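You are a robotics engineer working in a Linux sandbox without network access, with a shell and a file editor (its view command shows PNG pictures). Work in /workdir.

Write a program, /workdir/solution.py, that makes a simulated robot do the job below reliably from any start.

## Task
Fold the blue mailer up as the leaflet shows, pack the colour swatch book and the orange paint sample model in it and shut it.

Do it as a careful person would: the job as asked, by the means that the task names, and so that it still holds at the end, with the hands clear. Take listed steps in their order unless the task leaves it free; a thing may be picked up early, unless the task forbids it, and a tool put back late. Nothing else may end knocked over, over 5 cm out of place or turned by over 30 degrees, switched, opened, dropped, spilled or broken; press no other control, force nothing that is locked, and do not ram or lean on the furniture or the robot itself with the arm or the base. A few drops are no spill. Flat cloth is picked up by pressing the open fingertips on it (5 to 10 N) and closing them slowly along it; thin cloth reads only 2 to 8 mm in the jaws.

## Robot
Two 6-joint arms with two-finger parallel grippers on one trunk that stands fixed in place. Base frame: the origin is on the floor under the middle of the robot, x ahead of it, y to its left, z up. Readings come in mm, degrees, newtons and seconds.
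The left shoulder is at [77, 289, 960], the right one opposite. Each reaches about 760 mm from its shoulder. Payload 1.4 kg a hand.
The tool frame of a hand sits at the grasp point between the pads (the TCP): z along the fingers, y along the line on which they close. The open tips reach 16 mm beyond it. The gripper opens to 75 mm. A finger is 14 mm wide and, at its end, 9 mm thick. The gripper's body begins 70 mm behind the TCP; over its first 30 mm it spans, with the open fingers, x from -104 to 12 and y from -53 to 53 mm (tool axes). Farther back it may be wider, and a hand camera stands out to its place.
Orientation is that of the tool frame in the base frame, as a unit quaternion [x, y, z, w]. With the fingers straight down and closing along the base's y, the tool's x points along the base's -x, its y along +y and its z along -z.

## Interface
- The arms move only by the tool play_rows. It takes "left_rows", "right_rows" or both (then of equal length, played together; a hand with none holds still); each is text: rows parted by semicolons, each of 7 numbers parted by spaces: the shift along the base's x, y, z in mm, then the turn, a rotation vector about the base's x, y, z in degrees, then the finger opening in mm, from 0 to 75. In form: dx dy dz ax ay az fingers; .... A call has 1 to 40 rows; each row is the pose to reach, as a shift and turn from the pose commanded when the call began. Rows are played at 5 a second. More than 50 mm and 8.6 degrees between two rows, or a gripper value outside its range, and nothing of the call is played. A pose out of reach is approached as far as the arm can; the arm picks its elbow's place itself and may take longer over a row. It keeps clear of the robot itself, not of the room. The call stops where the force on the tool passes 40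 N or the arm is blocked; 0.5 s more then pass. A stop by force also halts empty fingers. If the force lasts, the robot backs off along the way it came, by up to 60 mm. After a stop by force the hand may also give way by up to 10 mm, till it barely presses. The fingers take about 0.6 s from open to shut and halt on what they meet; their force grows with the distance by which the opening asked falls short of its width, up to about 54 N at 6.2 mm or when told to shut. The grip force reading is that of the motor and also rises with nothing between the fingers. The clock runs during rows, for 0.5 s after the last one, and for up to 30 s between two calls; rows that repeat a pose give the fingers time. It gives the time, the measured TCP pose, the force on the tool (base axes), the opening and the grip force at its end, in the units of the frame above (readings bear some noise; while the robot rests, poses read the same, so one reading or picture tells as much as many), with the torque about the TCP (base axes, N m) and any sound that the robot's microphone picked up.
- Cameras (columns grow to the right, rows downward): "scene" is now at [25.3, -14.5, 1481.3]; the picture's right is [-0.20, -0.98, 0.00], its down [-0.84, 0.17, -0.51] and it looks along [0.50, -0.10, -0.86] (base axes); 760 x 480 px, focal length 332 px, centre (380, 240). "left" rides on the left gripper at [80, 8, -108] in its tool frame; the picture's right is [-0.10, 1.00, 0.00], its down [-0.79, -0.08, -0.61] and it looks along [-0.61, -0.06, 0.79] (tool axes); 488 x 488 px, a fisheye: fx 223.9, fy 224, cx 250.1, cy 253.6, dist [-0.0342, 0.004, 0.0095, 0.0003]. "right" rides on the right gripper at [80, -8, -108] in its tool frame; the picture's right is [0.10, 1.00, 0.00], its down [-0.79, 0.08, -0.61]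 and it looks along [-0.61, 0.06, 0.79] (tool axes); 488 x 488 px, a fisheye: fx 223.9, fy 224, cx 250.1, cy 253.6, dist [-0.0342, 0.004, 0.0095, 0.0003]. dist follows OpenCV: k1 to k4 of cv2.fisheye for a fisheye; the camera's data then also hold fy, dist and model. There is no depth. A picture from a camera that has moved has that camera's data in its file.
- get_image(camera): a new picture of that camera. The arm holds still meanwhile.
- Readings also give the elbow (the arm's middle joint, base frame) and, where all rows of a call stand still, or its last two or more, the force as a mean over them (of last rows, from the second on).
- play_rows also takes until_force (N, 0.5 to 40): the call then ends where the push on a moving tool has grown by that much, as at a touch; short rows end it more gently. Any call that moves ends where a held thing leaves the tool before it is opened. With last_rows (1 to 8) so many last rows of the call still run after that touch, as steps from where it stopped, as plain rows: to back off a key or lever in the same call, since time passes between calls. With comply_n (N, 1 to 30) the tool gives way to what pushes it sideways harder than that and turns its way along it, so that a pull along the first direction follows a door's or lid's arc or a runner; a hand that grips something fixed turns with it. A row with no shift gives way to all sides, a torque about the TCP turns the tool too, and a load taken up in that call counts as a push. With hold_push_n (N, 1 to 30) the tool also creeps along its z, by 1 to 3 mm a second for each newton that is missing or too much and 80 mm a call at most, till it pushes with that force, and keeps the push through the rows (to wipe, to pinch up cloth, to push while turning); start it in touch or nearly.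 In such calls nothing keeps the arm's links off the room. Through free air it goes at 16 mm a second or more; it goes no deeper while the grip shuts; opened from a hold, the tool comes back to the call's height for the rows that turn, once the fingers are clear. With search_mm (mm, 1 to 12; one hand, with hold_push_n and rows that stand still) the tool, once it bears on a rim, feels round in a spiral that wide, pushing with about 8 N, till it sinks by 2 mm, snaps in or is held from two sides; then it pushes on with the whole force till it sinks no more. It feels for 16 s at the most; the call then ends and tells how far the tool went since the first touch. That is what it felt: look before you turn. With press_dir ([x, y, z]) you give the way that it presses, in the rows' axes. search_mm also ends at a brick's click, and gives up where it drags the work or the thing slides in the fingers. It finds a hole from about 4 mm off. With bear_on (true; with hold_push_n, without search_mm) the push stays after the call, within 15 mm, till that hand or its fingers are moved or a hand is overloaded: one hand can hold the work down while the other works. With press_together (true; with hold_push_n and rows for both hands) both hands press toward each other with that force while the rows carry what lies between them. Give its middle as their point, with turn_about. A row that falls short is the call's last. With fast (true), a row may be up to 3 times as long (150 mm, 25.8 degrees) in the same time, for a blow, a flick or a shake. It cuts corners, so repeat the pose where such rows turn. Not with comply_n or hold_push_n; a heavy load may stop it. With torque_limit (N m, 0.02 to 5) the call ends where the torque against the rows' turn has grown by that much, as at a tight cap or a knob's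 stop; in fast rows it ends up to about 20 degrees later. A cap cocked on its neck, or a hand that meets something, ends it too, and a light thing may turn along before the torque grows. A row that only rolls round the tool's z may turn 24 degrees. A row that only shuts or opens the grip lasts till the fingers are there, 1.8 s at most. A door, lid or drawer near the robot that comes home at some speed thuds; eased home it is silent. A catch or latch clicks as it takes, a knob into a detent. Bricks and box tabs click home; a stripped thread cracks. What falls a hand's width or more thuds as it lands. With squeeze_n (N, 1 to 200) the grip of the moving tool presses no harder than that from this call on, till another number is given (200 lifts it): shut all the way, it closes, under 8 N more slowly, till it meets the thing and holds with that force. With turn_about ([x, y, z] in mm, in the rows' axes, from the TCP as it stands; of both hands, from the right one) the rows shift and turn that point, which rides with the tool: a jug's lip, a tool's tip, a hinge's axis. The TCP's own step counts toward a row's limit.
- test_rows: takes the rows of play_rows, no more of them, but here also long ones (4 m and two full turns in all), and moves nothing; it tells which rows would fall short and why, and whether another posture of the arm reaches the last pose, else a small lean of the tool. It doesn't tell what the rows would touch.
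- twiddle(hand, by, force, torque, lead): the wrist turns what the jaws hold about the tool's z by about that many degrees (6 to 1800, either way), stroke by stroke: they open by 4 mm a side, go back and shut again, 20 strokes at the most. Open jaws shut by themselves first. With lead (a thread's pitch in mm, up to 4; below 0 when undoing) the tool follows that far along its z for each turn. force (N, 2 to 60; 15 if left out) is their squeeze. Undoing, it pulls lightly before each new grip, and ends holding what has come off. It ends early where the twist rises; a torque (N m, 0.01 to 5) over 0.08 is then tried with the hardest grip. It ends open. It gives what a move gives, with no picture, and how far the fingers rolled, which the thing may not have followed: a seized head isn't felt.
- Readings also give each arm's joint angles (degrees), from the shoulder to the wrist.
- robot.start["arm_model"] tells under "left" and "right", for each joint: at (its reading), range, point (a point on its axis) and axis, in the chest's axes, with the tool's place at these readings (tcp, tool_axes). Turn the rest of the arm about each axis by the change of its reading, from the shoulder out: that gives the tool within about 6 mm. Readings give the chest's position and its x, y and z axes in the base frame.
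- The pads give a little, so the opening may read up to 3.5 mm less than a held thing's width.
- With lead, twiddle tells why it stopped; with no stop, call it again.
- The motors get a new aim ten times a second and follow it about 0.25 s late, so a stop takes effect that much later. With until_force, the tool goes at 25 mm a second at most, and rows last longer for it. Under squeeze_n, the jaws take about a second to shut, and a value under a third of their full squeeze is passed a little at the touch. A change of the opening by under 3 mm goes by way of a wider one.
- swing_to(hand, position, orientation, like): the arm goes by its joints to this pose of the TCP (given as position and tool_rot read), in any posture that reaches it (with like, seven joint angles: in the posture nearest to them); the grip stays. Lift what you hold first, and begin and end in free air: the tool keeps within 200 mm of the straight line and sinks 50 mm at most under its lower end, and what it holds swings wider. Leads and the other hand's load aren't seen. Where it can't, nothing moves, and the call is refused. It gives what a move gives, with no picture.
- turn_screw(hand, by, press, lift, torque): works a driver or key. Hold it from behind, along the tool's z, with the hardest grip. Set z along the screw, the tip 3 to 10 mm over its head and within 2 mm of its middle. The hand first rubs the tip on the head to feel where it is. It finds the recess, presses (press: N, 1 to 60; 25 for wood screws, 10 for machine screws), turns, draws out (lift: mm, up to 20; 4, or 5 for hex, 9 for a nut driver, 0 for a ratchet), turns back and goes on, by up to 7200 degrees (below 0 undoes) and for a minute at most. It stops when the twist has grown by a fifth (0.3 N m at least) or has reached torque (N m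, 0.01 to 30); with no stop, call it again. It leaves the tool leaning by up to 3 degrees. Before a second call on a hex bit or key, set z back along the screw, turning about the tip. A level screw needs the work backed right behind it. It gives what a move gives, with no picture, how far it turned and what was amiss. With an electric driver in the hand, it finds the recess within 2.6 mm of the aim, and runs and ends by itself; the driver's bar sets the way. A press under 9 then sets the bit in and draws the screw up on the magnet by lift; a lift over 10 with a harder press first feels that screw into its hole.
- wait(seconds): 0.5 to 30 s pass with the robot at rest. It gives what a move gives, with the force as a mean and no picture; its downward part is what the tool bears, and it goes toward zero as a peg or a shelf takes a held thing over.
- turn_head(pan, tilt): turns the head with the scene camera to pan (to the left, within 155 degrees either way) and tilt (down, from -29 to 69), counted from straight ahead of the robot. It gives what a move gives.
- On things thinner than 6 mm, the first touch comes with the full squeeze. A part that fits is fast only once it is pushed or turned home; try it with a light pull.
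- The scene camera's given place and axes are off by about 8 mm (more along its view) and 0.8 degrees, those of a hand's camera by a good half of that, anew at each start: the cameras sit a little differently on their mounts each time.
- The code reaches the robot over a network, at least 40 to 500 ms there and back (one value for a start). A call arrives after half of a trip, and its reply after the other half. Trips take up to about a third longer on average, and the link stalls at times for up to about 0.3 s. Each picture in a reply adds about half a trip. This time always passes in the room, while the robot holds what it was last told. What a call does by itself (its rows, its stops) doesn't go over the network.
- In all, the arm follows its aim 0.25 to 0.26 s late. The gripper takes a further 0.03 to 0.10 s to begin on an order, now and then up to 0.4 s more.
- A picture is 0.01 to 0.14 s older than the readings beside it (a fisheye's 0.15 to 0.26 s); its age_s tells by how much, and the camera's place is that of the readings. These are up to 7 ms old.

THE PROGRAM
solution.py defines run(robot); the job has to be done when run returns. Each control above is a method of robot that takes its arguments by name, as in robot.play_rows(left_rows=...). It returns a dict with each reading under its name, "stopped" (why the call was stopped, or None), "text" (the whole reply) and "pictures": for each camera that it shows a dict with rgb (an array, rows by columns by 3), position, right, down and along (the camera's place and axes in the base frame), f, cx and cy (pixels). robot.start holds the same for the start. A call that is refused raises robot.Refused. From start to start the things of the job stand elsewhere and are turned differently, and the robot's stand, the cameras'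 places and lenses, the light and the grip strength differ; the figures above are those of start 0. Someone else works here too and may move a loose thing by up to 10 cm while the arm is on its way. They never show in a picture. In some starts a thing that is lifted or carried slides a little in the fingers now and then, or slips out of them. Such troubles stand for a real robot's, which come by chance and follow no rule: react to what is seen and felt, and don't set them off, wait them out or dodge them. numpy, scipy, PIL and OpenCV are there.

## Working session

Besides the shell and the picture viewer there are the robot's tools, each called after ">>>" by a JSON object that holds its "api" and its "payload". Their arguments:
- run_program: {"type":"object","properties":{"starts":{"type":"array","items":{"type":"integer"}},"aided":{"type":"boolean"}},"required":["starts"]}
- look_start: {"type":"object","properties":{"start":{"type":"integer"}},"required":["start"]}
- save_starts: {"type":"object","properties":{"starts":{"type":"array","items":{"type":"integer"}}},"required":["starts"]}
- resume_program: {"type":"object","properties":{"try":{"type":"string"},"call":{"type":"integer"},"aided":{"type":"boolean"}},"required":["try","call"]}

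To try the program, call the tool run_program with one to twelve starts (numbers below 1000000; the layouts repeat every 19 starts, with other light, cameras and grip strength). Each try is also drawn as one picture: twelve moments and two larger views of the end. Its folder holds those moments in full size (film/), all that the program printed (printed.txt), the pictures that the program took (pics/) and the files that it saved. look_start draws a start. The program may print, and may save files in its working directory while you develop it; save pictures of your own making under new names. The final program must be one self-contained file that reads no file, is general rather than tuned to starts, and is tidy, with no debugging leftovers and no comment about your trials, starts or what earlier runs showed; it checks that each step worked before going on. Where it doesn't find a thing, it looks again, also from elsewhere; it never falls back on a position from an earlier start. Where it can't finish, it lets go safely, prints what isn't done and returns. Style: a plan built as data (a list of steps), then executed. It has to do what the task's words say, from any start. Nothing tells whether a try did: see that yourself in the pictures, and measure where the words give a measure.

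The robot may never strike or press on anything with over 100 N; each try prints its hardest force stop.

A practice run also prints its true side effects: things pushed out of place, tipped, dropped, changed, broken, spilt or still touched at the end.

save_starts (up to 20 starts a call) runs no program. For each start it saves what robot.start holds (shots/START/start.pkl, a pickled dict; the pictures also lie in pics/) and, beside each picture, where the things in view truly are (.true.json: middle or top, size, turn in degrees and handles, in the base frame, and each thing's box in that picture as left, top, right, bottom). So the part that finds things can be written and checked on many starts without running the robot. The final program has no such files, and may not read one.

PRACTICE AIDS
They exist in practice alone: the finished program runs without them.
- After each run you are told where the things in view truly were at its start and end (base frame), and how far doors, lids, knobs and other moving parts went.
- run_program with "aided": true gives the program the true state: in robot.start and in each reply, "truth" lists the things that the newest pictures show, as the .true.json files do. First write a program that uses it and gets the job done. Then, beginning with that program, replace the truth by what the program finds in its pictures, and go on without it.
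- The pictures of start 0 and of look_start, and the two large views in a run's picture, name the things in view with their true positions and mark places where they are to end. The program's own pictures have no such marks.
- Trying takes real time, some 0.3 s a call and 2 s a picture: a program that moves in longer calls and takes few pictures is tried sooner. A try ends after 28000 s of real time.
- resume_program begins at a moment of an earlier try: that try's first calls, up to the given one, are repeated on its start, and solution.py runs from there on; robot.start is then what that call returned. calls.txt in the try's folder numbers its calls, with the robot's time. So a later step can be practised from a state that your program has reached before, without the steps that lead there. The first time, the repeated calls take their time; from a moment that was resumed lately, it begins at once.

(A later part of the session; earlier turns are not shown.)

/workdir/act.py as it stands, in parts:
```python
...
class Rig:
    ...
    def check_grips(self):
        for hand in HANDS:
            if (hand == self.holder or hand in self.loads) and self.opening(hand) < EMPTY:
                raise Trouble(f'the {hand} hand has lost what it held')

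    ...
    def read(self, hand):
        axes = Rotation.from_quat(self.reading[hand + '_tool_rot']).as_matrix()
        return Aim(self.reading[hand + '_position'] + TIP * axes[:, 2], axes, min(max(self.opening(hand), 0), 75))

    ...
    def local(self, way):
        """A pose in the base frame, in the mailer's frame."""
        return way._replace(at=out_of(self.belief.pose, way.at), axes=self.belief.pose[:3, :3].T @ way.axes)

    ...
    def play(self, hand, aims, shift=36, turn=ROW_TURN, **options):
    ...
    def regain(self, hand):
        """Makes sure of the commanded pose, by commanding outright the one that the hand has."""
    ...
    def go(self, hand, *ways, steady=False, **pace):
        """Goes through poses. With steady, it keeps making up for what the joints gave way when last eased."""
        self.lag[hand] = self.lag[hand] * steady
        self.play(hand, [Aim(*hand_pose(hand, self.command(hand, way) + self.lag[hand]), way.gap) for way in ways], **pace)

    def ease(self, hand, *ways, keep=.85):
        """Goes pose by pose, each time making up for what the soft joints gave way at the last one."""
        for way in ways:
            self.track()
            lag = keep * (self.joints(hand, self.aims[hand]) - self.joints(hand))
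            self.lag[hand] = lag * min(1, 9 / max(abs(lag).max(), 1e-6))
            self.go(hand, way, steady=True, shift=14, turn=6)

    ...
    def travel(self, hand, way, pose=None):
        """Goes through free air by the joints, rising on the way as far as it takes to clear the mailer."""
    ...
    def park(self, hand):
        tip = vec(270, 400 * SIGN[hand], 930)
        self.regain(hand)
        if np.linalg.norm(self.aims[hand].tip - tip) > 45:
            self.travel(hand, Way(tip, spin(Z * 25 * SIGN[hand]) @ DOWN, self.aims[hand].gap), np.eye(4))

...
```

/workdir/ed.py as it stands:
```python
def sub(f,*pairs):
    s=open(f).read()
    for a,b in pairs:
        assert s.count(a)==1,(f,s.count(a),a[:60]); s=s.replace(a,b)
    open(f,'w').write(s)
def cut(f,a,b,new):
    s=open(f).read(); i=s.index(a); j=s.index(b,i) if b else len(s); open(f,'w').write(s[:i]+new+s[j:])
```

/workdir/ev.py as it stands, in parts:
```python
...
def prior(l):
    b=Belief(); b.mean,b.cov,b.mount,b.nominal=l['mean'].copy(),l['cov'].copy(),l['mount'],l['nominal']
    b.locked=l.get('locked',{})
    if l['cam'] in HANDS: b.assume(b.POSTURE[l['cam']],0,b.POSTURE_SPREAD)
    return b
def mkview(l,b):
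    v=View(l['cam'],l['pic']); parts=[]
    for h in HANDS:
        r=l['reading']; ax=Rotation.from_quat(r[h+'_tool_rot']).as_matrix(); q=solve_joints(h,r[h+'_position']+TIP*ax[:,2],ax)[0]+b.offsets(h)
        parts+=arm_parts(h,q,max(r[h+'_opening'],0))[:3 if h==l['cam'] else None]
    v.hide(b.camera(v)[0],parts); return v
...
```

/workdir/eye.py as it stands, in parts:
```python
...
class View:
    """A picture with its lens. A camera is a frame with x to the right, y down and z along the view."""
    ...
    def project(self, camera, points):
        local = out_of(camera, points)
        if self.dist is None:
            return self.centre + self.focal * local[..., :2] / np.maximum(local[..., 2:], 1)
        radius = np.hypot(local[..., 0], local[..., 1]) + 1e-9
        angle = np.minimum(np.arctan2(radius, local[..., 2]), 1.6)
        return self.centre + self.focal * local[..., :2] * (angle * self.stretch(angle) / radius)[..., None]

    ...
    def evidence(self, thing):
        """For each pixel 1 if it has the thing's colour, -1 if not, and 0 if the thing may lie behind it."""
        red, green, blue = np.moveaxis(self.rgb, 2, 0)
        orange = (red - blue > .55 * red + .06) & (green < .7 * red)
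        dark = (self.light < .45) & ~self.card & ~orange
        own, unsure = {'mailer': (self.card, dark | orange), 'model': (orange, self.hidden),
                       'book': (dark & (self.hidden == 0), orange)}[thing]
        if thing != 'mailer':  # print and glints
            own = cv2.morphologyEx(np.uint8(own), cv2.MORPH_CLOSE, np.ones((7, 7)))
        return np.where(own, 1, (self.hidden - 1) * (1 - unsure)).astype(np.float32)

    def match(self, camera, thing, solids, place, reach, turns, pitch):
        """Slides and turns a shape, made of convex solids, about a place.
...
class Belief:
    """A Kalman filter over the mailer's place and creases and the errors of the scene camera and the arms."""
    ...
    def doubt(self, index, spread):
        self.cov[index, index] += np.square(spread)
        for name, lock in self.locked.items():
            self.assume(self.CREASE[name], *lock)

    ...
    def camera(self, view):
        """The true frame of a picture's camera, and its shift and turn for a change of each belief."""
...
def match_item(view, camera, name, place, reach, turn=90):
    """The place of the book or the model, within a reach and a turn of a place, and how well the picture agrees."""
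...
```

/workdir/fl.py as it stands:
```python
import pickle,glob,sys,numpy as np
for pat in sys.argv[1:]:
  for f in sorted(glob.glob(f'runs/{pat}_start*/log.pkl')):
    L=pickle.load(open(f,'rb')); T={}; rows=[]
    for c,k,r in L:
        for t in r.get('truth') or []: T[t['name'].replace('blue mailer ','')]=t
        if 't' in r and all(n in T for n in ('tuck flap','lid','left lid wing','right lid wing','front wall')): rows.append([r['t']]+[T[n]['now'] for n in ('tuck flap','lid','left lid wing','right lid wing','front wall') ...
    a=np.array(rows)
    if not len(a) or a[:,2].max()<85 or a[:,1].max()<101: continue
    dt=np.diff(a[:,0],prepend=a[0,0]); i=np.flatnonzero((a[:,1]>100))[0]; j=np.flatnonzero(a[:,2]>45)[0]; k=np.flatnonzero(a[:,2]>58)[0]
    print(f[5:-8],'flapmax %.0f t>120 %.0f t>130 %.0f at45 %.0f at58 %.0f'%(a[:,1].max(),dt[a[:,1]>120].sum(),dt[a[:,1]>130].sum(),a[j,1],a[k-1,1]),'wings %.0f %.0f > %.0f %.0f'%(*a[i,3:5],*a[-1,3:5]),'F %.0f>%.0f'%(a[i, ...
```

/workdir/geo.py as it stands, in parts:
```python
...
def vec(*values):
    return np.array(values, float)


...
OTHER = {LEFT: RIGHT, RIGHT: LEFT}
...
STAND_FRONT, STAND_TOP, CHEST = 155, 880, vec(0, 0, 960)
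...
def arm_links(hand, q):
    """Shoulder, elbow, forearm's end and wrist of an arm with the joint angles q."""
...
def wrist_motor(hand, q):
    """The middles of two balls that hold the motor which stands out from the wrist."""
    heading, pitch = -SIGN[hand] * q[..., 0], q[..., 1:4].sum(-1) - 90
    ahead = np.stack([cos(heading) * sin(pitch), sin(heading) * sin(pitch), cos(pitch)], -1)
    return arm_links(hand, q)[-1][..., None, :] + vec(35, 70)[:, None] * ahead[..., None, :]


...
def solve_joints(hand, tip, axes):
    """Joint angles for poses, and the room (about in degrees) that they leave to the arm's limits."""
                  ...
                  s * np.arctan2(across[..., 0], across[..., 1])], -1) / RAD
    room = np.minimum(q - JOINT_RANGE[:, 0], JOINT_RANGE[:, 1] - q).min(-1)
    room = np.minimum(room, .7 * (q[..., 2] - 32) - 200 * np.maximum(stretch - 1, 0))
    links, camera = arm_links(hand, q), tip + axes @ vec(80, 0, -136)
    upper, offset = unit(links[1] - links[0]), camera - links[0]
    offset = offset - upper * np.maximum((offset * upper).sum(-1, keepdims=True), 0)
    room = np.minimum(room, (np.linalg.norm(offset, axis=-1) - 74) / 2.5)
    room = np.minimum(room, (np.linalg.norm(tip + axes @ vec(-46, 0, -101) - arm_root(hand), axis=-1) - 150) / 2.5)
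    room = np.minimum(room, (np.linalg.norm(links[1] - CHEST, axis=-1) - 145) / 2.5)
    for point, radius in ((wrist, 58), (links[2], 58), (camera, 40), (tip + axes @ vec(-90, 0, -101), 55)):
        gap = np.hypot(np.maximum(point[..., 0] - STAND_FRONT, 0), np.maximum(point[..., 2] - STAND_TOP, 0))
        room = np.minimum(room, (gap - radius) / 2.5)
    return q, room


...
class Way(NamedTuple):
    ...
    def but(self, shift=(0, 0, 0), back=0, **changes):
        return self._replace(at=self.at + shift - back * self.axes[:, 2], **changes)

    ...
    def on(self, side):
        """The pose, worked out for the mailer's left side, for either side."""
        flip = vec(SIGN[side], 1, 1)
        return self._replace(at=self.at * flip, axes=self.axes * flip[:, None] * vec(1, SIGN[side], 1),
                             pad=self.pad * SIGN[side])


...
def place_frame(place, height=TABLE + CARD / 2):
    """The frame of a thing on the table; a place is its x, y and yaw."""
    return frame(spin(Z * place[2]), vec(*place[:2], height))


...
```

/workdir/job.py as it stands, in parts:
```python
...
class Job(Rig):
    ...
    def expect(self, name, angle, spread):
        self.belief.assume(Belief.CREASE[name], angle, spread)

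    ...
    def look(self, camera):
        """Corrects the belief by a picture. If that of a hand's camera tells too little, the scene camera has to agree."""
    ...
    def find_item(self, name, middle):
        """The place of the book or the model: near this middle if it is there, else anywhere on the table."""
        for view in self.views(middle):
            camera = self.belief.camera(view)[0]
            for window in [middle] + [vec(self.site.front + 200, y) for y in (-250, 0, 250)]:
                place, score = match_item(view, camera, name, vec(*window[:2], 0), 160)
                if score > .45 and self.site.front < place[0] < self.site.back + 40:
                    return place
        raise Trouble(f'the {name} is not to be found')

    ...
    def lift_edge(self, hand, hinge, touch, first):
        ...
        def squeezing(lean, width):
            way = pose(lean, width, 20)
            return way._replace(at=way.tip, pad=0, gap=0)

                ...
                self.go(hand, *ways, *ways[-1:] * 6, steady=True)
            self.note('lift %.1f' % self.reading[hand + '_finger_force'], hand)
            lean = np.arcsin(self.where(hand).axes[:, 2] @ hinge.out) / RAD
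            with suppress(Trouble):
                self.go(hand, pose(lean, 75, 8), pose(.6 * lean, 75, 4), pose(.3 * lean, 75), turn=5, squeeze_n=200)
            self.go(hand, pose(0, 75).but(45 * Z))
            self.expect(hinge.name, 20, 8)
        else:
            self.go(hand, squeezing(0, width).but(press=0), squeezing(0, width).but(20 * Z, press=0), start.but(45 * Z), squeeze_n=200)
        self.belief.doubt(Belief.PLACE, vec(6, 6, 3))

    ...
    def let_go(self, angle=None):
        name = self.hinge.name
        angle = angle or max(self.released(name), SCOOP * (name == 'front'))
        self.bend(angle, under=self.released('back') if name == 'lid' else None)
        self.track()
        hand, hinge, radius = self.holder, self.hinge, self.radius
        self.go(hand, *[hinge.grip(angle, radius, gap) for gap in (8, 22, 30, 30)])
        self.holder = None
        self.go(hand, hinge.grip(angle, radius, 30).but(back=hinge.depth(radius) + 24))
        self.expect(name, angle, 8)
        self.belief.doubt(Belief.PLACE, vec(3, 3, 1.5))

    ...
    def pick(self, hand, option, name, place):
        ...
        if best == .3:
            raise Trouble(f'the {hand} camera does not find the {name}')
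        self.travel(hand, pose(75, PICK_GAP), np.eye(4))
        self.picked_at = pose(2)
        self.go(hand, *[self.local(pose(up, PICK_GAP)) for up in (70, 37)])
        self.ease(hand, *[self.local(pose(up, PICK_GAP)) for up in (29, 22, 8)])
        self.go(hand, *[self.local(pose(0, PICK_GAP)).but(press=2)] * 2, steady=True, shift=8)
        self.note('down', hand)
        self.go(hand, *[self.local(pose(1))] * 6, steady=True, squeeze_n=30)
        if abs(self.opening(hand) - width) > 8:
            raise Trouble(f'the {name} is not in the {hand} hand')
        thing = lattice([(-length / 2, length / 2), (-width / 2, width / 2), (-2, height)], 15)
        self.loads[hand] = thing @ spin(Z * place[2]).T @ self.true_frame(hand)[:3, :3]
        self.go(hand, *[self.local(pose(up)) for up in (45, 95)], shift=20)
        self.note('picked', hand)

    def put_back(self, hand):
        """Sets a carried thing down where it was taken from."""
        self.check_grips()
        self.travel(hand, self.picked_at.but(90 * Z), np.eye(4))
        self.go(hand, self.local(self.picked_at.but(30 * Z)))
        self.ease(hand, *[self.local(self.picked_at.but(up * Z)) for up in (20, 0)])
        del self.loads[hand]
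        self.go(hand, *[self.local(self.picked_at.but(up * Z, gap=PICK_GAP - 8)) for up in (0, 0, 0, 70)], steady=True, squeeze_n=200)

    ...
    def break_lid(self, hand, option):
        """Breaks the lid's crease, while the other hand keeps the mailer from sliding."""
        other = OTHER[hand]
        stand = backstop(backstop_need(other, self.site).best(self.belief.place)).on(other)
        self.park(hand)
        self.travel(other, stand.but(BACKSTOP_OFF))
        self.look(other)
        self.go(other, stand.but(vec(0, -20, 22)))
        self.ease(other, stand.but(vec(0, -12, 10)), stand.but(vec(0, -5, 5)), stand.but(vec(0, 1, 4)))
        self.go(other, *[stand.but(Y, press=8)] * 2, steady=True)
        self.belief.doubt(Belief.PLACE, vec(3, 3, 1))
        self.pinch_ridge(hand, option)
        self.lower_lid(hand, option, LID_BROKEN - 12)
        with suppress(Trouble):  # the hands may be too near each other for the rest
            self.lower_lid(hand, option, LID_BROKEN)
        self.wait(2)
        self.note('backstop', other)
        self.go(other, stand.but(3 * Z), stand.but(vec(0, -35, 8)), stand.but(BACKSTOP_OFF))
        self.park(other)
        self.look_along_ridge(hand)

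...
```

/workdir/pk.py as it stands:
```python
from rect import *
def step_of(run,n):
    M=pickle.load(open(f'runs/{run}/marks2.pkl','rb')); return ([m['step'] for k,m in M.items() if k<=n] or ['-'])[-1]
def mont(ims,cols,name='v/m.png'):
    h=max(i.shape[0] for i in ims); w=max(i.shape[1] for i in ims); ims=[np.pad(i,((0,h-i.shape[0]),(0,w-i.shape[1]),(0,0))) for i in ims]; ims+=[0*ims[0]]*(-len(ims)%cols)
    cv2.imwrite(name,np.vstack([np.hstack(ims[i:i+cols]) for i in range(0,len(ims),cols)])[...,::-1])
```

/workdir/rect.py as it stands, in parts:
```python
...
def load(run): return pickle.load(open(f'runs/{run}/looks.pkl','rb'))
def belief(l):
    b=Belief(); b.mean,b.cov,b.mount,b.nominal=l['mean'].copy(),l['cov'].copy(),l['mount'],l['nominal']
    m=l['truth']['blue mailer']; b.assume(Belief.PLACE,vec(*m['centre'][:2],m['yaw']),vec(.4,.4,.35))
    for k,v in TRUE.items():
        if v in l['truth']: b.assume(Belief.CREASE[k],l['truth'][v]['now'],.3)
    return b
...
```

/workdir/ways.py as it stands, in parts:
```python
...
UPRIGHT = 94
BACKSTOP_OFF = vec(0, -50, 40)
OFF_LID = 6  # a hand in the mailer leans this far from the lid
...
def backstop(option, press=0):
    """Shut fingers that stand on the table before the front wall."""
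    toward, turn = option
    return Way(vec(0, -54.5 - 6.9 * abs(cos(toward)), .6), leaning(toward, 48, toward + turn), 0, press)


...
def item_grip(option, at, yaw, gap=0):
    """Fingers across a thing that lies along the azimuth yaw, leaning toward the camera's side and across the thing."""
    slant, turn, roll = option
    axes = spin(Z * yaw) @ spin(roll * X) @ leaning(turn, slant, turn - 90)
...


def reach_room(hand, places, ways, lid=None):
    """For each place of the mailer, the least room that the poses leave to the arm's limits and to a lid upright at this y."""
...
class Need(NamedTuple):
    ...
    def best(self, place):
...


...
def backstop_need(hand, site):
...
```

```bash
cd /workdir; python3 - <<'E'
import glob,re
for f in sorted(glob.glob('runs/04[0123]_start*/log.txt')):
    T=open(f).read().split('== front wall')[0]; out=[]
    for l in T.split('\n'):
        m=re.match(r'\d+ (squeezed|lift) ([\d.]+) (\w)\[(.*?)\].* op(\d+).*\|(.*)',l)
        if m: out.append((f'S{m[3]}{m[5]}' if m[1]=='squeezed' else f'L{m[5]}:'+''.join(re.findall(r'F=(\d+)',m[6]))))
        if l.startswith('TROUBLE'): out.append('T')
        if ' scoop ' in l: out.append('scoop'+''.join(re.findall(r'F=(\d+)',l)))
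    print(f[5:-8].replace('_start','/'),' '.join(out))
E
set -f; ./lg 043 115 '== front wall' | sed -n '1,/== back wall up/p' | cut -c1-170;  ./lg 043 129 '== back wall up' | sed -n '1,/== left back/p' | cut -c1-170
```

```text
040/101 Sl63 L57:40 Sl60 L52:54 scoop26
040/103 Sl66 L32:11 Sl64 L56:55 scoop26
040/106 T T T T T
040/108 Sl66 L55:43 Sl61 L51:65 scoop32
040/109 Sl64 L59:47 scoop19
040/110 Sl65 L56:44 scoop19
040/111 Sl64 L60:42 scoop18
040/112 Sl61 Sl64 L15: Sl58 Sl65 L58:42 T Sl58 L54:58 scoop28
040/95 Sl56 Sl65 L58:42 Sl59 L53:57 scoop26
040/96 Sl68 L17: Sl67 L60:43 T Sl60 L51:63 scoop30
040/97 Sl64 L58:47 Sl57 L51:66 T T T T T
040/98 Sl64 L57:46 Sl61 L51:67 scoop33
041/103 Sl66 L58:43 Sl58 L53:58 scoop30
041/104 Sl63 L57:46 Sl58 L50:64 scoop30
041/106 Sr65 L60:43 Sr62 L54:56 scoop25
041/107 Sl65 L59:42 Sl59 L54:55 scoop23
041/108 Sl65 L59:47 Sl58 L53:63 scoop31
041/109 Sl64 L58:41 Sl62 L55:55 scoop22
041/110 Sl64 L56:44 scoop18
041/111 Sl62 Sl66 L56:37 scoop12
041/95 Sl60 Sl67 L60:43 Sl60 L53:58 scoop27
041/96 Sl66 L21:15 Sl62 L49:28 scoop23
041/97 Sl62 L56:44 Sl63 L53:61 scoop29
041/98 Sl66 L57:45 Sl61 L52:62 scoop30
042/100 Sl64 L59:43 Sl57 L52:57 scoop25
042/102 Sl66 L61:41 Sl64 L55:54 scoop22
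042/103 Sl62 L57:42 Sl63 L54:59 scoop28
042/104 Sl64 L0:10 Sl61 L54:58 scoop27
042/109 Sl66 L60:48 Sl58 L49:65 scoop32
042/110 Sl62 L57:44 Sl60 L52:65 scoop32
042/111 Sl64 L58:39 Sl62 L17:20 scoop
042/113 Sl64 L58:46 Sl57 L50:63 scoop31
042/95 Sl62 Sl67 L58:43 scoop18
042/97 T T T Sl64 L58:44 Sl57 L53:60 scoop29
042/98 Sl63 L57:44 Sl58 L53:62 scoop30
042/99 Sl63 L57:46 Sl57 L51:59 scoop28
043/115 Sl65 L0: Sl65 L0: Sl63 L55:41 scoop17
043/116 Sl63 L57:44 Sl59 L53:60 scoop29
043/117 Sl63 L58:44 scoop18
043/119 Sl64 L60:43 Sl59 L51:55 scoop24
043/120 Sl61 T Sl63 L56:40 Sl56 L53:54 scoop23
043/122 Sl66 L13: Sl67 L23:4 Sl62 Sl65 L57:44 T Sl55 Sl60 L2:127
043/123 Sl62 L21:15 Sl58 L51:62 scoop28
043/125 Sr64 L57:40 Sr62 L53:58 scoop27
043/127 Sl65 L60:39 Sl61 L55:52 scoop24
043/129 Sl60 Sl65 L59:44 scoop15
043/130 Sl62 L56:42 Sl58 L53:59 scoop28
043/132 Sl60 T Sl62 L55:41 Sl60 L52:60 scoop29
# 043_start115
76 == front wall err[-9 0 y0] | 
85 pinch l[-56 -55 28] F[1 0 1] op2 err[-4 9 y0] | lfe=-3
TROUBLE ['fold_back:409', 'let_go:367', 'bend:339']
back wall: the left hand has lost what it held
91 BEFORE err[-17 34 y2] z8 t8 | F=51 lfe=-5 rfe=-5
102 AFTER err[-6 5 y-1] | F=70 lfe=-8 rfe=-8 at 422 223 -148 site 174 602 332 -147
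106 pinch l[-56 -60 27] F[2 0 1] op3 err[-6 6 y-1] | lfe=-4
117 press l[-27 -18 0] F[-1 0 12] op0 err[-5 9 y1] z1 t1 | F=76 B=11 lid=8 lfe=-9
126 back held r[46 19 163] F[1 1 0] op0 err[-5 9 y1] | B=102
129 -- back wall err[-2 11 y1] | B=53 lid=1
132 == back wall err[-7 6 y0] | 
136 pinch r[37 142 120] F[2 0 0] op2 err[-7 5 y0] | 
144 pinch r[54 137 122] F[1 0 1] op2 err[-6 3 y0] | 
147 back over r[52 -75 84] F[0 0 5] op2 err[-8 3 y0] z2 t1 | B=140 lid=10 rbe=-8
148 -- back wall upright err[-5 4 y0] | B=80 lid=2 rbe=-1
149 == back wall upright err[-1 9 y-1] | 
# 043_start129
142 == back wall upright err[-8 -5 y1] z3 t1 | 
151 pinch l[-56 -57 28] F[-2 1 1] op2 err[-6 -6 y1] | lfe=-3
TROUBLE ['fold_ear:450', 'settle:202', 'pinch:303']
left back ear: a pose is out of the right arm's reach
158 BEFORE err[-8 4 y1] | F=79 B=78 lfe=-8 rfe=-10
162 AFTER err[-9 2 y0] | F=79 B=78 lfe=-8 rfe=-10 at 497 92 -89 site 190 606 305 7
TROUBLE ['fold_ear:450', 'settle:202', 'pinch:303']
left back ear: a pose is out of the right arm's reach
165 BEFORE err[-9 2 y1] | F=79 B=78 lfe=-8 rfe=-10
169 AFTER err[-9 2 y0] | F=79 B=78 lfe=-8 rfe=-10 at 497 92 -89 site 190 606 305 7
173 pinch r[56 -55 28] F[1 0 0] op3 err[-9 3 y2] | rfe=-6
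180 pinch r[55 85 140] F[0 1 0] op2 err[-9 5 y2] | 
196 ear held l[-58 32 34] F[-1 -2 0] op0 err[-6 0 y1] | lbe=146
201 -- left back ear err[-9 8 y2] z1 t1 | lbe=86
202 == left back ear err[-8 2 y2] z1 t1 | 
```

```bash
cd /workdir; set -f; ./lg 043 132 '== right front ear' | sed -n '1,/== right inner/p' | cut -c1-170;  ./lg 043 120,132 '== flap' | grep -v "  arc\|^marks" | cut -c1-170; python3 fl.py 043; grep -h " seen " runs/043_start1??/log.txt
```

```text
# 043_start132
302 == right front ear err[9 9 y-1] z1 t1 | 
318 side up r[88 -11 104] F[1 -1 0] op0 err[-15 -21 y-1] z25 t16 | B=83 lid=11 fl=10 ro=8
TROUBLE ['raise_side:487', 'look:67', 'look:45']
right outer wall: the mailer is not where it should be
321 BEFORE err[-14 -22 y-1] z25 t16 | F=86 B=83 lid=11 fl=10 lfe=89 lbe=89 lo=90 lt=83 li=96 rfe=85 rbe=92 ro=9
330 AFTER err[8 9 y0] | F=86 B=83 lid=-1 fl=0 lfe=89 lbe=89 lo=90 lt=83 li=96 rfe=85 rbe=92 ro=0 at 433 139 -84 site 350 758 515 -217
334 pinch l[-36 61 148] F[0 1 0] op2 err[6 5 y-1] | lid=2
336 look right 0.87 [2 12 -1]
349 side up r[90 -14 103] F[2 -1 0] op0 err[5 9 y-1] | rfe=90 ro=90 rt=6 ri=5
351 -- right outer wall err[8 10 y-1] | rfe=86 ro=44 rt=1 ri=1
352 == right outer wall err[8 10 y-1] | 
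358 upright r[219 -10 35] F[1 -2 0] op0 err[10 9 y-1] | 
372 roll 90 r[67 -17 61] F[2 -1 1] op65 err[10 6 y-1] z1 t1 | lid=8 rfe=89 ro=86 rt=90 ri=13
378 roll 160 r[79 -9 27] F[-1 -1 4] op23 err[9 7 y-2] | B=86 ro=89 rt=97 ri=64
379 closed r[85 -12 23] F[-3 1 13] op9 err[8 7 y-2] | rt=74 ri=106
381 SOUND heard: click
381 stroke r[85 -23 7] F[-2 4 11] op9 err[9 6 y-2] | rt=87 ri=94
384 -- right inner wall err[6 7 y-2] | 
385 == right inner wall err[9 8 y-1] | 
# 043_start120
466 == flap err[6 1 y-1] | 
483 ridge l[1 40 150] F[1 1 5] op37 err[5 4 y0] | lid=5 fl=112
484 looked 3 111 0.85 l[2 38 150] F[1 1 5] op37 err[5 2 y1] | 
485 arc 11 l[3 27 139] F[4 3 3] op39 err[5 2 y1] | lid=9 fl=122
486 arc 20 l[3 20 134] F[-2 -1 3] op42 err[5 2 y1] | 
487 arc 28 l[4 10 125] F[-4 -1 3] op43 err[5 2 y1] | B=91 lid=15 fl=126
488 arc 36 l[4 1 117] F[1 2 3] op43 err[5 2 y1] | lid=24
489 arc 35 l[3 0 118] F[0 2 1] op44 err[5 2 y1] z1 t1 | 
490 arc 41 l[4 -5 112] F[4 3 4] op44 err[5 2 y1] | lid=30
491 arc 48 l[4 -12 104] F[2 2 5] op44 err[5 2 y1] | lid=39
492 backstop r[0 -60 2] F[1 -4 11] op0 err[5 2 y1] | 
TROUBLE ['shut:725', 'tuck:697', 'break_lid:690']
lid: the right arm fell short in row 3 (row 3: the arm would meet the other arm; short by 5.0 mm and 1.0 degrees)
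493 BEFORE err[5 2 y1] | F=84 B=91 lid=39 fl=124 lfe=89 lbe=89 lo=90 lt=88 li=91 lw=88 rfe=89 rbe=89 ro=90 rt=81 ri=98 rw=88
503 AFTER err[6 0 y-1] | F=84 B=91 lid=21 fl=74 lfe=89 lbe=90 lo=90 lt=88 li=91 lw=87 rfe=89 rbe=89 ro=90 rt=81 ri=98 rw=85 at 468 38 -56 site 338 742 441 -218
511 ridge l[2 7 131] F[1 0 3] op42 err[6 6 y-1] | lid=26 fl=101
512 looked 27 101 0.71 l[1 2 133] F[1 0 3] op42 err[5 4 y-1] | 
513 arc 35 l[3 -6 113] F[0 0 3] op44 err[5 5 y-1] | lid=38 fl=115
514 arc 43 l[3 -10 106] F[2 0 3] op44 err[5 5 y-1] | lid=45 rw=88
515 arc 51 l[3 -15 98] F[2 2 2] op44 err[5 5 y-1] | lid=51
516 looked 38 116 0.73 l[4 -17 94] F[2 2 2] op44 err[6 11 y-1] | 
517 arc 45 l[3 -14 101] F[0 -1 0] op44 err[6 11 y-1] | lid=46
518 arc 52 l[3 -16 100] F[0 -1 2] op44 err[6 11 y-1] | 
519 arc 59 l[2 -20 92] F[2 0 2] op43 err[5 11 y-1] | lid=53
520 arc 66 l[2 -22 85] F[0 -1 4] op45 err[5 11 y-1] | lid=56
521 looked 63 121 0.60 l[1 -22 89] F[0 -1 4] op45 err[3 4 y-1] | 
522 arc 69 l[1 -21 77] F[-1 -2 4] op48 err[3 10 y-1] | lid=66 fl=108
523 turned l[-1 -25 68] F[-2 0 3] op47 err[3 11 y-1] | lid=88 fl=91
525 opened l[-7 -43 69] F[-2 1 2] op75 err[-2 15 y-1] | lid=91
528 shut l[-6 -47 65] F[0 0 10] op75 err[-2 15 y-1] | fl=88
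530 look left 0.72 [4 -10 0]
530 seen 84 l[1 -43 137] F[-1 -1 -1] op75 err[2 9 y-1] | 
532 -- lid err[2 9 y-1] | 
533 == lid err[6 1 y-1] | 
536 END err[6 1 y-1] | F=84 B=91 lid=91 fl=88 lfe=89 lbe=90 lo=90 lt=88 li=91 lw=89 rfe=89 rbe=89 ro=90 rt=81 ri=98 rw=89 col[4 -4 10 y-179 t0] ora[5 -7 27 y176 t0]
t 1114.4 {}
# 043_start132
565 == flap err[12 -1 y-1] | 
582 ridge l[1 40 150] F[-3 -1 4] op36 err[11 5 y-1] | lid=6 fl=114
583 looked 3 114 0.79 l[3 40 148] F[-3 -1 4] op36 err[11 10 y-1] | 
584 arc 11 l[3 28 140] F[-2 0 4] op38 err[11 10 y-1] | lid=9 fl=120
585 arc 19 l[3 16 135] F[3 2 2] op40 err[11 10 y-1] | B=91
586 arc 28 l[4 9 127] F[0 1 4] op44 err[11 10 y-1] | lid=16
587 arc 36 l[4 -1 117] F[1 1 5] op45 err[11 10 y-1] | lid=26
588 arc 35 l[3 0 117] F[2 2 5] op45 err[11 10 y-1] | 
589 arc 41 l[4 -7 112] F[-1 1 5] op45 err[11 10 y-1] | lid=33
590 arc 48 l[3 -16 102] F[2 1 4] op45 err[11 10 y-1] | lid=44 fl=117
591 backstop r[-3 -51 4] F[2 -8 16] op0 err[11 10 y-1] | 
TROUBLE ['shut:725', 'tuck:697', 'break_lid:690']
lid: the right arm fell short in row 2 (row 2: the arm would meet the other arm; short by 27.0 mm and 5.0 degrees)
592 BEFORE err[11 10 y-1] | F=86 B=91 lid=44 fl=117 lfe=89 lbe=90 lo=90 lt=84 li=96 lw=89 rfe=89 rbe=89 ro=90 rt=86 ri=93 rw=90
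602 AFTER err[12 -1 y-2] | F=86 B=91 lid=24 fl=70 lfe=89 lbe=90 lo=90 lt=84 li=96 lw=89 rfe=89 rbe=89 ro=90 rt=86 ri=93 rw=90 at 465 37 -55 site 350 758 515 -217
605 look left 0.85 [-2 10 1]
611 ridge l[1 3 126] F[1 0 3] op42 err[11 6 y0] | lid=32 fl=102
612 looked 31 102 0.75 l[4 -6 126] F[1 0 3] op42 err[12 4 y0] | 
613 arc 38 l[5 -6 112] F[2 1 2] op44 err[12 13 y2] | lid=43 fl=108
614 arc 44 l[5 -10 107] F[2 0 2] op44 err[12 13 y2] | lid=46
615 arc 51 l[5 -16 101] F[1 -1 2] op44 err[12 13 y2] | lid=51
616 looked 41 122 0.58 l[4 -22 97] F[1 -1 2] op44 err[13 9 y-2] | 
617 arc 49 l[2 -20 99] F[-2 -1 1] op44 err[13 10 y-2] | 
618 arc 58 l[0 -17 93] F[0 0 3] op44 err[10 16 y-1] | 
619 arc 66 l[0 -20 80] F[0 -1 1] op45 err[11 18 y0] | lid=64 fl=104
620 looked 64 121 0.59 l[1 -30 84] F[0 -1 1] op45 err[10 4 y-1] | 
621 arc 69 l[1 -24 76] F[1 -2 2] op47 err[11 11 y-1] | lid=69
622 turned l[-4 -28 70] F[3 1 2] op47 err[7 8 y-1] | lid=87 fl=92
624 opened l[-4 -40 70] F[1 1 1] op75 err[6 13 y-2] | 
627 shut l[-6 -43 64] F[0 0 10] op75 err[6 12 y-2] | lid=91 fl=88
629 seen 93 l[3 -42 137] F[3 1 0] op75 err[9 4 y-2] | 
631 -- lid err[9 4 y-2] | 
632 == lid err[12 -1 y-2] | 
635 END err[12 -1 y-2] | F=86 B=91 lid=91 fl=88 lfe=89 lbe=90 lo=90 lt=84 li=96 lw=89 rfe=89 rbe=89 ro=90 rt=86 ri=93 rw=90 col[3 3 10 y4 t0] ora[-18 -7 27 y9 t0]
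t 1295.1 {'recover:132 back_off:125': 6}
01:43
043_start115 flapmax 124 t>120 12 t>130 0 at45 117 at58 116 wings 89 89 > 89 89 F 83>83 final lid 91.4 flap 88.0
043_start117 flapmax 126 t>120 18 t>130 0 at45 118 at58 114 wings 91 91 > 91 91 F 86>86 final lid 91.4 flap 88.1
043_start119 flapmax 122 t>120 4 t>130 0 at45 114 at58 109 wings 88 88 > 89 89 F 86>86 final lid 91.4 flap 88.1
043_start120 flapmax 126 t>120 17 t>130 0 at45 116 at58 116 wings 87 85 > 89 89 F 84>84 final lid 91.4 flap 88.0
043_start122 flapmax 121 t>120 3 t>130 0 at45 109 at58 104 wings 90 88 > 90 89 F 84>84 final lid 91.4 flap 88.0
043_start123 flapmax 125 t>120 5 t>130 0 at45 118 at58 114 wings 89 91 > 89 91 F 87>87 final lid 91.7 flap 87.7
043_start125 flapmax 126 t>120 27 t>130 0 at45 120 at58 120 wings 91 89 > 91 89 F 85>85 final lid 91.4 flap 88.1
043_start129 flapmax 123 t>120 19 t>130 0 at45 119 at58 109 wings 92 91 > 92 91 F 87>86 final lid 91.4 flap 88.1
043_start132 flapmax 121 t>120 2 t>130 0 at45 107 at58 107 wings 89 90 > 89 90 F 86>86 final lid 91.4 flap 88.1grep: runs/043_start1??/log.txt: No such file or directory
```

```bash
cd /workdir; export OMP_NUM_THREADS=1 OPENBLAS_NUM_THREADS=1; python3 - <<'E'
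import pickle,numpy as np
from ev import *
np.set_printoptions(precision=2,suppress=True,linewidth=200)
ims=[]
for l in load('043_start116'):
    if 393<l['n']<=420: print(l['n'],l['cam'],end='; ')
    if l['n'] in (411,413,415,418): ims.append(np.ascontiguousarray(l['pic']['rgb']))
mont(ims,3)
E
cat > bs.py <<'E'
import pickle
from job import *
np.set_printoptions(precision=0,suppress=True,linewidth=200)
from scipy.spatial import cKDTree
for run,n in (('043_start120',492),('043_start132',591),('043_start120',493),('043_start132',592)):
    r=pickle.load(open(f'runs/{run}/log.pkl','rb'))[n-1][2]; P={}
    for h in HANDS:
        R=Rotation.from_quat(r[h+'_tool_rot']).as_matrix(); tip=r[h+'_position']+16*R[:,2]; P[h]=(tip,R)
    pose=place_frame(vec(468,38,-56))
    def parts(h,tip,R):
        q=solve_joints(h,tip,R)[0]; l=arm_links(h,q)
        return [p@R.T+tip for p in HAND_PARTS]+[np.linspace(l[1],l[2],10),np.linspace(l[2],l[3],5),wrist_motor(h,q)]
    A=parts(LEFT,*P[LEFT]); print(run,n,'L z',(pose[:3,:3].T@P[LEFT][1][:,2])*100,'x',(pose[:3,:3].T@P[LEFT][1][:,0])*100,'R z',(pose[:3,:3].T@P[RIGHT][1][:,2])*100,'x',(pose[:3,:3].T@P[RIGHT][1][:,0])*100)
    for d in ((0,0,0),(0,-20,5),(20,0,5),(20,-20,5),(40,-20,5),(50,-50,30),(0,-50,40)):
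        B=parts(RIGHT,P[RIGHT][0]+pose[:3,:3]@vec(*d),P[RIGHT][1]); rad=[0,0,0,35,40,38]
        D=sorted((round(cKDTree(a).query(b)[0].min()-rad[i]-rad[j]),i,j) for i,a in enumerate(A) for j,b in enumerate(B)); print('  ',d,D[:3])
E
python3 bs.py
```

```text
394 scene; 396 scene; 398 scene; 400 scene; 402 right; 405 left; 408 scene; 410 scene; 412 scene; 414 right; 416 scene; 418 right; 420 right; 043_start120 492 L z [ 56.  19. -80.] x [-82.  24. -52.] R z [ -9.  74. -67.] x [-100.   -6.    7.]
   (0, 0, 0) [(21, 0, 5), (57, 1, 5), (62, 0, 0)]
   (0, -20, 5) [(33, 0, 5), (68, 1, 5), (69, 0, 0)]
   (20, 0, 5) [(29, 0, 5), (66, 0, 0), (69, 1, 5)]
   (20, -20, 5) [(42, 0, 5), (75, 0, 0), (81, 1, 5)]
   (40, -20, 5) [(56, 0, 5), (81, 0, 0), (90, 0, 2)]
   (50, -50, 30) [(79, 0, 5), (83, 0, 0), (105, 0, 1)]
   (0, -50, 40) [(52, 0, 5), (63, 0, 0), (81, 1, 5)]
043_start132 591 L z [ 57.  27. -78.] x [-82.  16. -54.] R z [ -7.  75. -66.] x [-99. -12.  -3.]
   (0, 0, 0) [(7, 0, 5), (39, 1, 5), (48, 0, 0)]
   (0, -20, 5) [(20, 0, 5), (47, 1, 5), (53, 0, 0)]
   (20, 0, 5) [(12, 0, 5), (47, 1, 5), (54, 0, 0)]
   (20, -20, 5) [(25, 0, 5), (58, 1, 5), (60, 0, 0)]
   (40, -20, 5) [(34, 0, 5), (70, 0, 0), (73, 1, 5)]
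   (50, -50, 30) [(55, 0, 5), (72, 0, 0), (90, 1, 5)]
   (0, -50, 40) [(36, 0, 5), (48, 0, 0), (57, 1, 5)]
043_start120 493 L z [ 56.  19. -80.] x [-82.  24. -52.] R z [ -9.  74. -67.] x [-100.   -5.    8.]
   (0, 0, 0) [(19, 0, 5), (55, 1, 5), (59, 0, 0)]
   (0, -20, 5) [(31, 0, 5), (65, 0, 0), (65, 1, 5)]
   (20, 0, 5) [(26, 0, 5), (63, 0, 0), (67, 1, 5)]
   (20, -20, 5) [(40, 0, 5), (72, 0, 0), (78, 1, 5)]
   (40, -20, 5) [(54, 0, 5), (78, 0, 0), (85, 0, 2)]
   (50, -50, 30) [(77, 0, 5), (79, 0, 0), (101, 0, 1)]
   (0, -50, 40) [(51, 0, 5), (60, 0, 0), (79, 1, 5)]
043_start132 592 L z [ 57.  26. -78.] x [-82.  16. -54.] R z [ -7.  76. -65.] x [-99. -11.  -3.]
   (0, 0, 0) [(7, 0, 5), (39, 1, 5), (47, 0, 0)]
   (0, -20, 5) [(20, 0, 5), (47, 1, 5), (53, 0, 0)]
   (20, 0, 5) [(11, 0, 5), (48, 1, 5), (53, 0, 0)]
   (20, -20, 5) [(24, 0, 5), (58, 1, 5), (60, 0, 0)]
   (40, -20, 5) [(34, 0, 5), (68, 0, 0), (73, 1, 5)]
   (50, -50, 30) [(56, 0, 5), (70, 0, 0), (91, 1, 5)]
   (0, -50, 40) [(36, 0, 5), (47, 0, 0), (58, 1, 5)]
```

View /workdir/v/m.png

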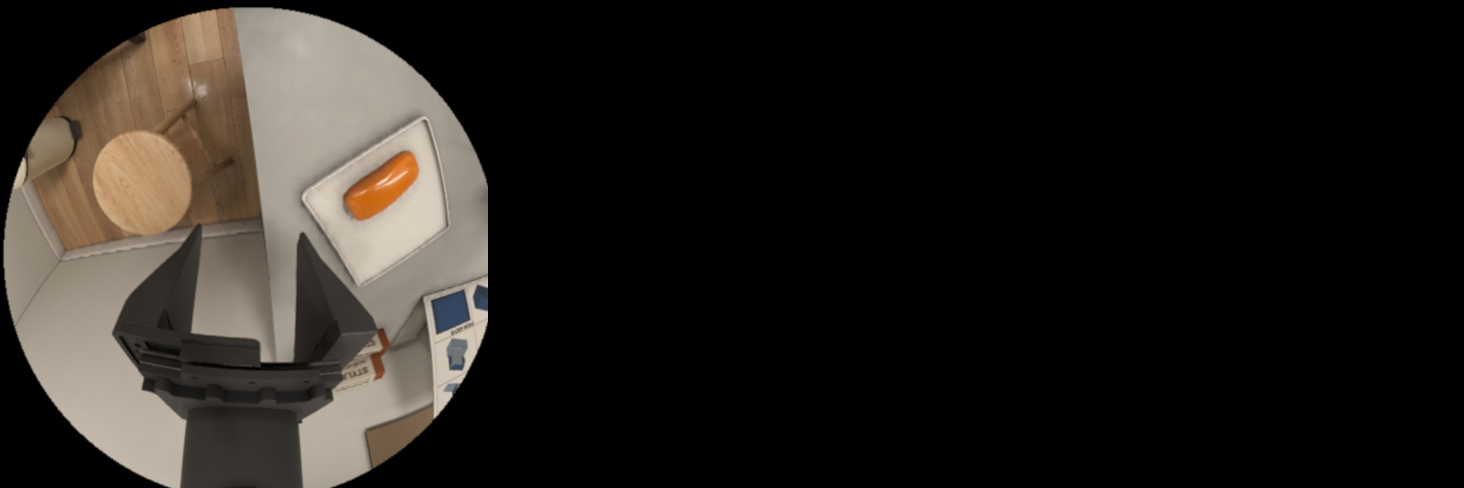

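```bash
cd /workdir; export OMP_NUM_THREADS=1 OPENBLAS_NUM_THREADS=1; python3 - <<'E'
import pickle,numpy as np
from ev import *
np.set_printoptions(precision=2,suppress=True,linewidth=200)
ims=[]
for l in load('043_start116'):
    if l['n'] in (408,414,420):
        b=prior(l); v=mkview(l,b); cam=b.camera(v)[0]; im=np.ascontiguousarray(l['pic']['rgb']).copy()
        for w in [vec(425,-211)]+[vec(390,y) for y in (-250,0,250)]:
            p,s=match_item(v,cam,'book',vec(*w,0),160); print(l['n'],p,round(s,2))
            cv2.circle(im,tuple(np.int32(v.project(cam,vec(*p[:2],750)))),6,(255,0,0),2)
        cv2.circle(im,tuple(np.int32(v.project(cam,vec(214,-25,750)))),9,(0,255,0),1)
        ims.append(im)
mont(ims,3)
E
```

```text
408 [ 389.5 -374.   -36. ] 0.35
408 [ 370.5 -363.5  -34. ] 0.35
408 [251.   74.5  76. ] 0.34
408 [256.5 150.   70. ] 0.31
414 [ 376. -380.  -14.] 0.47
414 [ 383. -383.  -14.] 0.55
414 [347.5  46.   60. ] 0.03
414 [414.  343.5  76. ] 0.03
420 [ 317.  -378.5   24. ] 0.36
420 [ 318. -383.    0.] 0.53
420 [265.  -68.5  56. ] 0.17
420 [382.5  76.5  48. ] 0.13
```

View /workdir/v/m.png

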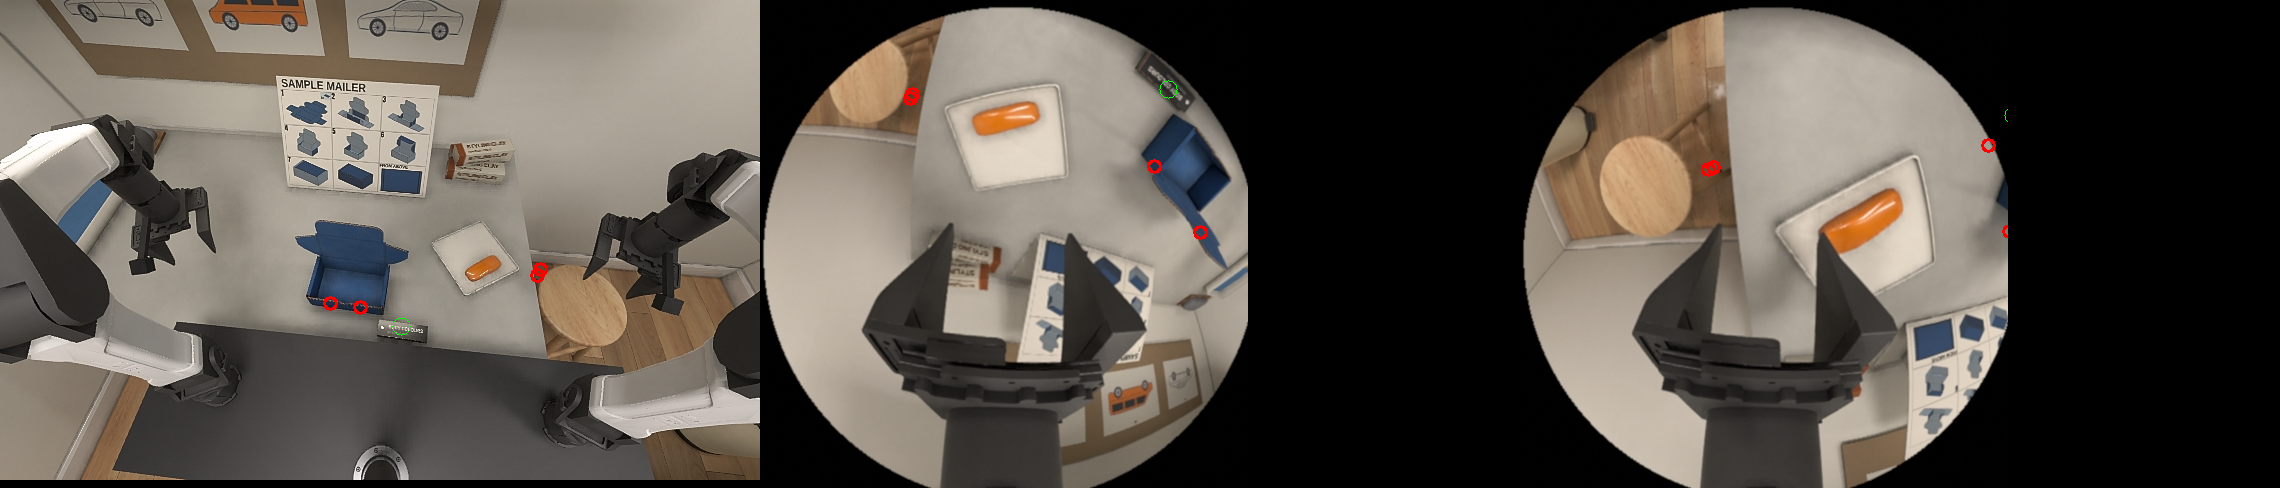

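```bash
cd /workdir; export OMP_NUM_THREADS=1 OPENBLAS_NUM_THREADS=1; cat > pk2.py <<'E'
import json,glob
from job import *
np.set_printoptions(precision=0,suppress=True,linewidth=200)
for st in range(19):
    T={}
    for c in ['scene','left','right']:
        for t in json.load(open(f'shots/{st}/pics/000_{c}.true.json'))['things']: T[t['name']]=t
    for n in ('colour swatch book','orange paint sample model'):
        t=T[n]; mid=vec(*t['centre'][:2],TRAY_FLOOR+8); out=[]
        for roll in (0,8,14,20):
            r=[max((tuple(reach_room(RIGHT,np.zeros((1,3)),[item_grip((s,a,sg*roll),mid+(up-TABLE)*Z,t['yaw'])])[0] for up in (70,30,-4)),s) for s in (-8,0,15,30) for a in (0,180) for sg in (1,-1))]
            out.append((roll,np.array(r[0][0]),r[0][1]))
        if out[0][1].min()<12: print(st,n[:6],mid[:2],round(t['yaw']),*[f'{a}:{b}s{c}' for a,b,c in out])
E
python3 pk2.py; grep -h -A2 "item 0" runs/04[012]_start111/log.txt runs/03*_start16/log.txt | cut -c1-90 | head -40
```

```text
16 orange [ 609. -196.] 98 0:[-69. -57. -51.]s0 8:[-13.   1.   4.]s0 14:[13. 17. 19.]s15 20:[24. 27. 28.]s15
365 item 0.39 [ -6. -10.  12.] err[5 -7 y-1] | lid=1
TROUBLE ['pack:573', 'pick:524', 'travel:211']
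swatch book: a pose is out of the right arm's reach
--
389 item 0.43 [ -3. -12.  10.] err[5 -7 y-1] | 
TROUBLE ['pack:573', 'pick:524', 'travel:211']
swatch book: a pose is out of the right arm's reach
--
421 item 0.43 [ -2. -10.   8.] err[5 -4 y-1] | 
TROUBLE ['pack:573', 'pick:524', 'travel:211']
swatch book: a pose is out of the right arm's reach
--
452 item 0.45 [ -2. -13.   8.] err[8 -2 y-1] | 
TROUBLE ['pack:573', 'pick:524', 'travel:211']
swatch book: a pose is out of the right arm's reach
--
483 item 0.50 [  0. -12.   4.] err[9 1 y-1] | 
TROUBLE ['pack:573', 'pick:524', 'travel:211']
swatch book: a pose is out of the right arm's reach
--
381 item 0.60 0.59 [ 6. -6.  0.] err[6 -5 y0] | lid=1
387 down r[178 199 5] F[1 -4 3] op64 err[6 -5 y0] | 
389 picked r[177 197 92] F[-1 4 -1] op35 err[6 -5 y0] | 
--
406 item 0.72 0.72 [ 4. -6. -4.] err[7 -6 y-1] | 
412 down r[163 264 15] F[1 -4 4] op64 err[7 -6 y-1] | 
414 picked r[164 262 96] F[3 -5 -2] op38 err[7 -6 y-1] | grep: runs/03*_start16/log.txt: No such file or directory
```

```bash
cd /workdir; export OMP_NUM_THREADS=1 OPENBLAS_NUM_THREADS=1; python3 - <<'E'
from ed import *
sub('geo.py',("""    room = np.minimum(room, (np.linalg.norm(links[1] - CHEST, axis=-1) - 145) / 2.5)
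    for point, radius in ((wrist, 58), (links[2], 58), (camera, 40), (tip + axes @ vec(-90, 0, -101), 55)):
""","""    for point, radius in ((links[1], 145), (wrist, 192)):
        room = np.minimum(room, (np.linalg.norm(point - CHEST, axis=-1) - radius) / 2.5)
    for point, radius in ((wrist, 58), (links[2], 58), (camera, 40), (tip + axes @ vec(-90, 0, -101), 55), (tip - 75 * axes[..., 2], 55)):
"""))
sub('eye.py',("'book': (dark & (self.hidden == 0), orange)}","'book': (dark & (self.hidden == 0) & (red - blue < .3 * self.light + .05), orange)}"))
sub('ways.py',("BACKSTOP_OFF = vec(0, -50, 40)","BACKSTOP_OFF = vec(-40, -50, 35)"))
sub('job.py',
("for window in [middle] + [vec(self.site.front + 200, y) for y in (-250, 0, 250)]:",
 "for window in [middle, *itertools.product((self.site.front + 150, self.site.back - 150), (-250, 0, 250))]:"),
("        self.expect(name, angle, 8)\n        self.belief.doubt(Belief.PLACE, vec(3, 3, 1.5))","        self.expect(name, angle, 8 if angle > 5 else 3)\n        self.belief.doubt(Belief.PLACE, vec(3, 3, 1.5))"),
("""            self.go(hand, squeezing(0, width).but(press=0), squeezing(0, width).but(20 * Z, press=0), start.but(45 * Z), squeeze_n=200)
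""","""            self.go(hand, squeezing(0, width).but(press=0), squeezing(0, width).but(20 * Z, press=0))
            self.go(hand, start.but(45 * Z), squeeze_n=200)
"""),
("""        self.check_grips()
        self.travel(hand, self.picked_at.but(90 * Z), np.eye(4))
""","""        self.check_grips()
        self.regain(hand)
        self.play(hand, [self.aims[hand]._replace(tip=self.aims[hand].tip + 50 * Z)])
        self.travel(hand, self.picked_at.but(90 * Z), np.eye(4))
"""),
("""        other = OTHER[hand]
        stand = backstop(backstop_need(other, self.site).best(self.belief.place)).on(other)
        self.park(hand)
        self.travel(other, stand.but(BACKSTOP_OFF))
        self.look(other)
        self.go(other, stand.but(vec(0, -20, 22)))
        self.ease(other, stand.but(vec(0, -12, 10)), stand.but(vec(0, -5, 5)), stand.but(vec(0, 1, 4)))
        self.go(other, *[stand.but(Y, press=8)] * 2, steady=True)
""","""        def stand(*shift, press=0):
            return backstop(lean, press).but(vec(*shift)).on(other)

        other = OTHER[hand]
        lean = backstop_need(other, self.site).best(self.belief.place)
        self.park(hand)
        self.travel(other, stand(0, -50, 40))
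        self.look(other)
        self.go(other, stand(0, -20, 22))
        self.ease(other, stand(0, -12, 10), stand(0, -5, 5), stand(0, 1, 4))
        self.go(other, *[stand(0, 1, 0, press=8)] * 2, steady=True)
"""),
("self.go(other, stand.but(3 * Z), stand.but(vec(0, -35, 8)), stand.but(BACKSTOP_OFF))","self.go(other, stand(-25, -25, 0, press=3), stand(-40, -40, 6), stand(*BACKSTOP_OFF))"),
("self.go(hand, *[self.local(pose(1))] * 6, steady=True, squeeze_n=30)","self.go(hand, *[self.local(pose(1)).but(press=abs(option[2]) / 3)] * 6, steady=True, squeeze_n=30)"),
)
E
grep marks runs/043_start130/log.txt; cat solution.py; cat > it.py <<'E'
import pickle,json,sys
from job import *
out=[]
for st in range(19):
    S=pickle.load(open(f'shots/{st}/start.pkl','rb')); T={t['name']:t for t in json.load(open(f'shots/{st}/pics/000_scene.true.json'))['things']}
    v=View('scene',S['pictures']['scene']); t=T.get('colour swatch book')
    if t: p,s=match_item(v,v.given,'book',vec(*t['centre'][:2],0),100); out.append('%.2f/%.0f'%(s,np.linalg.norm(p[:2]-t['centre'][:2])))
print(*out)
E
python3 it.py; (cd old/043; cp ../../it.py .; ln -sfn ../../shots shots; python3 it.py)
```

```text
marks survey:1 front wall:17 back wall:91 back wall upright:123 lback ear:134 lfront ear:157 louter wall:188 linner wall:207 rback ear:242 rfront ear:273 router wall:295 rinner wall:314 swatch book:345 paint sample:378 end:499
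import sys; sys.path.insert(0,'/workdir')
from dev import *
def run(robot): main(robot,os.environ.get('LAST'))
0.79/4 0.69/17 0.87/32 0.88/22 0.86/16 0.85/0 0.84/2 0.80/18 0.90/14 0.86/6 0.83/6 0.73/18 0.79/15 0.83/2 0.88/12 0.86/20 0.66/10 0.81/3 0.87/18
0.80/4 0.69/17 0.88/32 0.88/22 0.87/16 0.85/0 0.84/2 0.80/18 0.90/14 0.86/6 0.84/6 0.72/18 0.79/15 0.83/2 0.88/12 0.87/20 0.66/10 0.81/3 0.87/18
```

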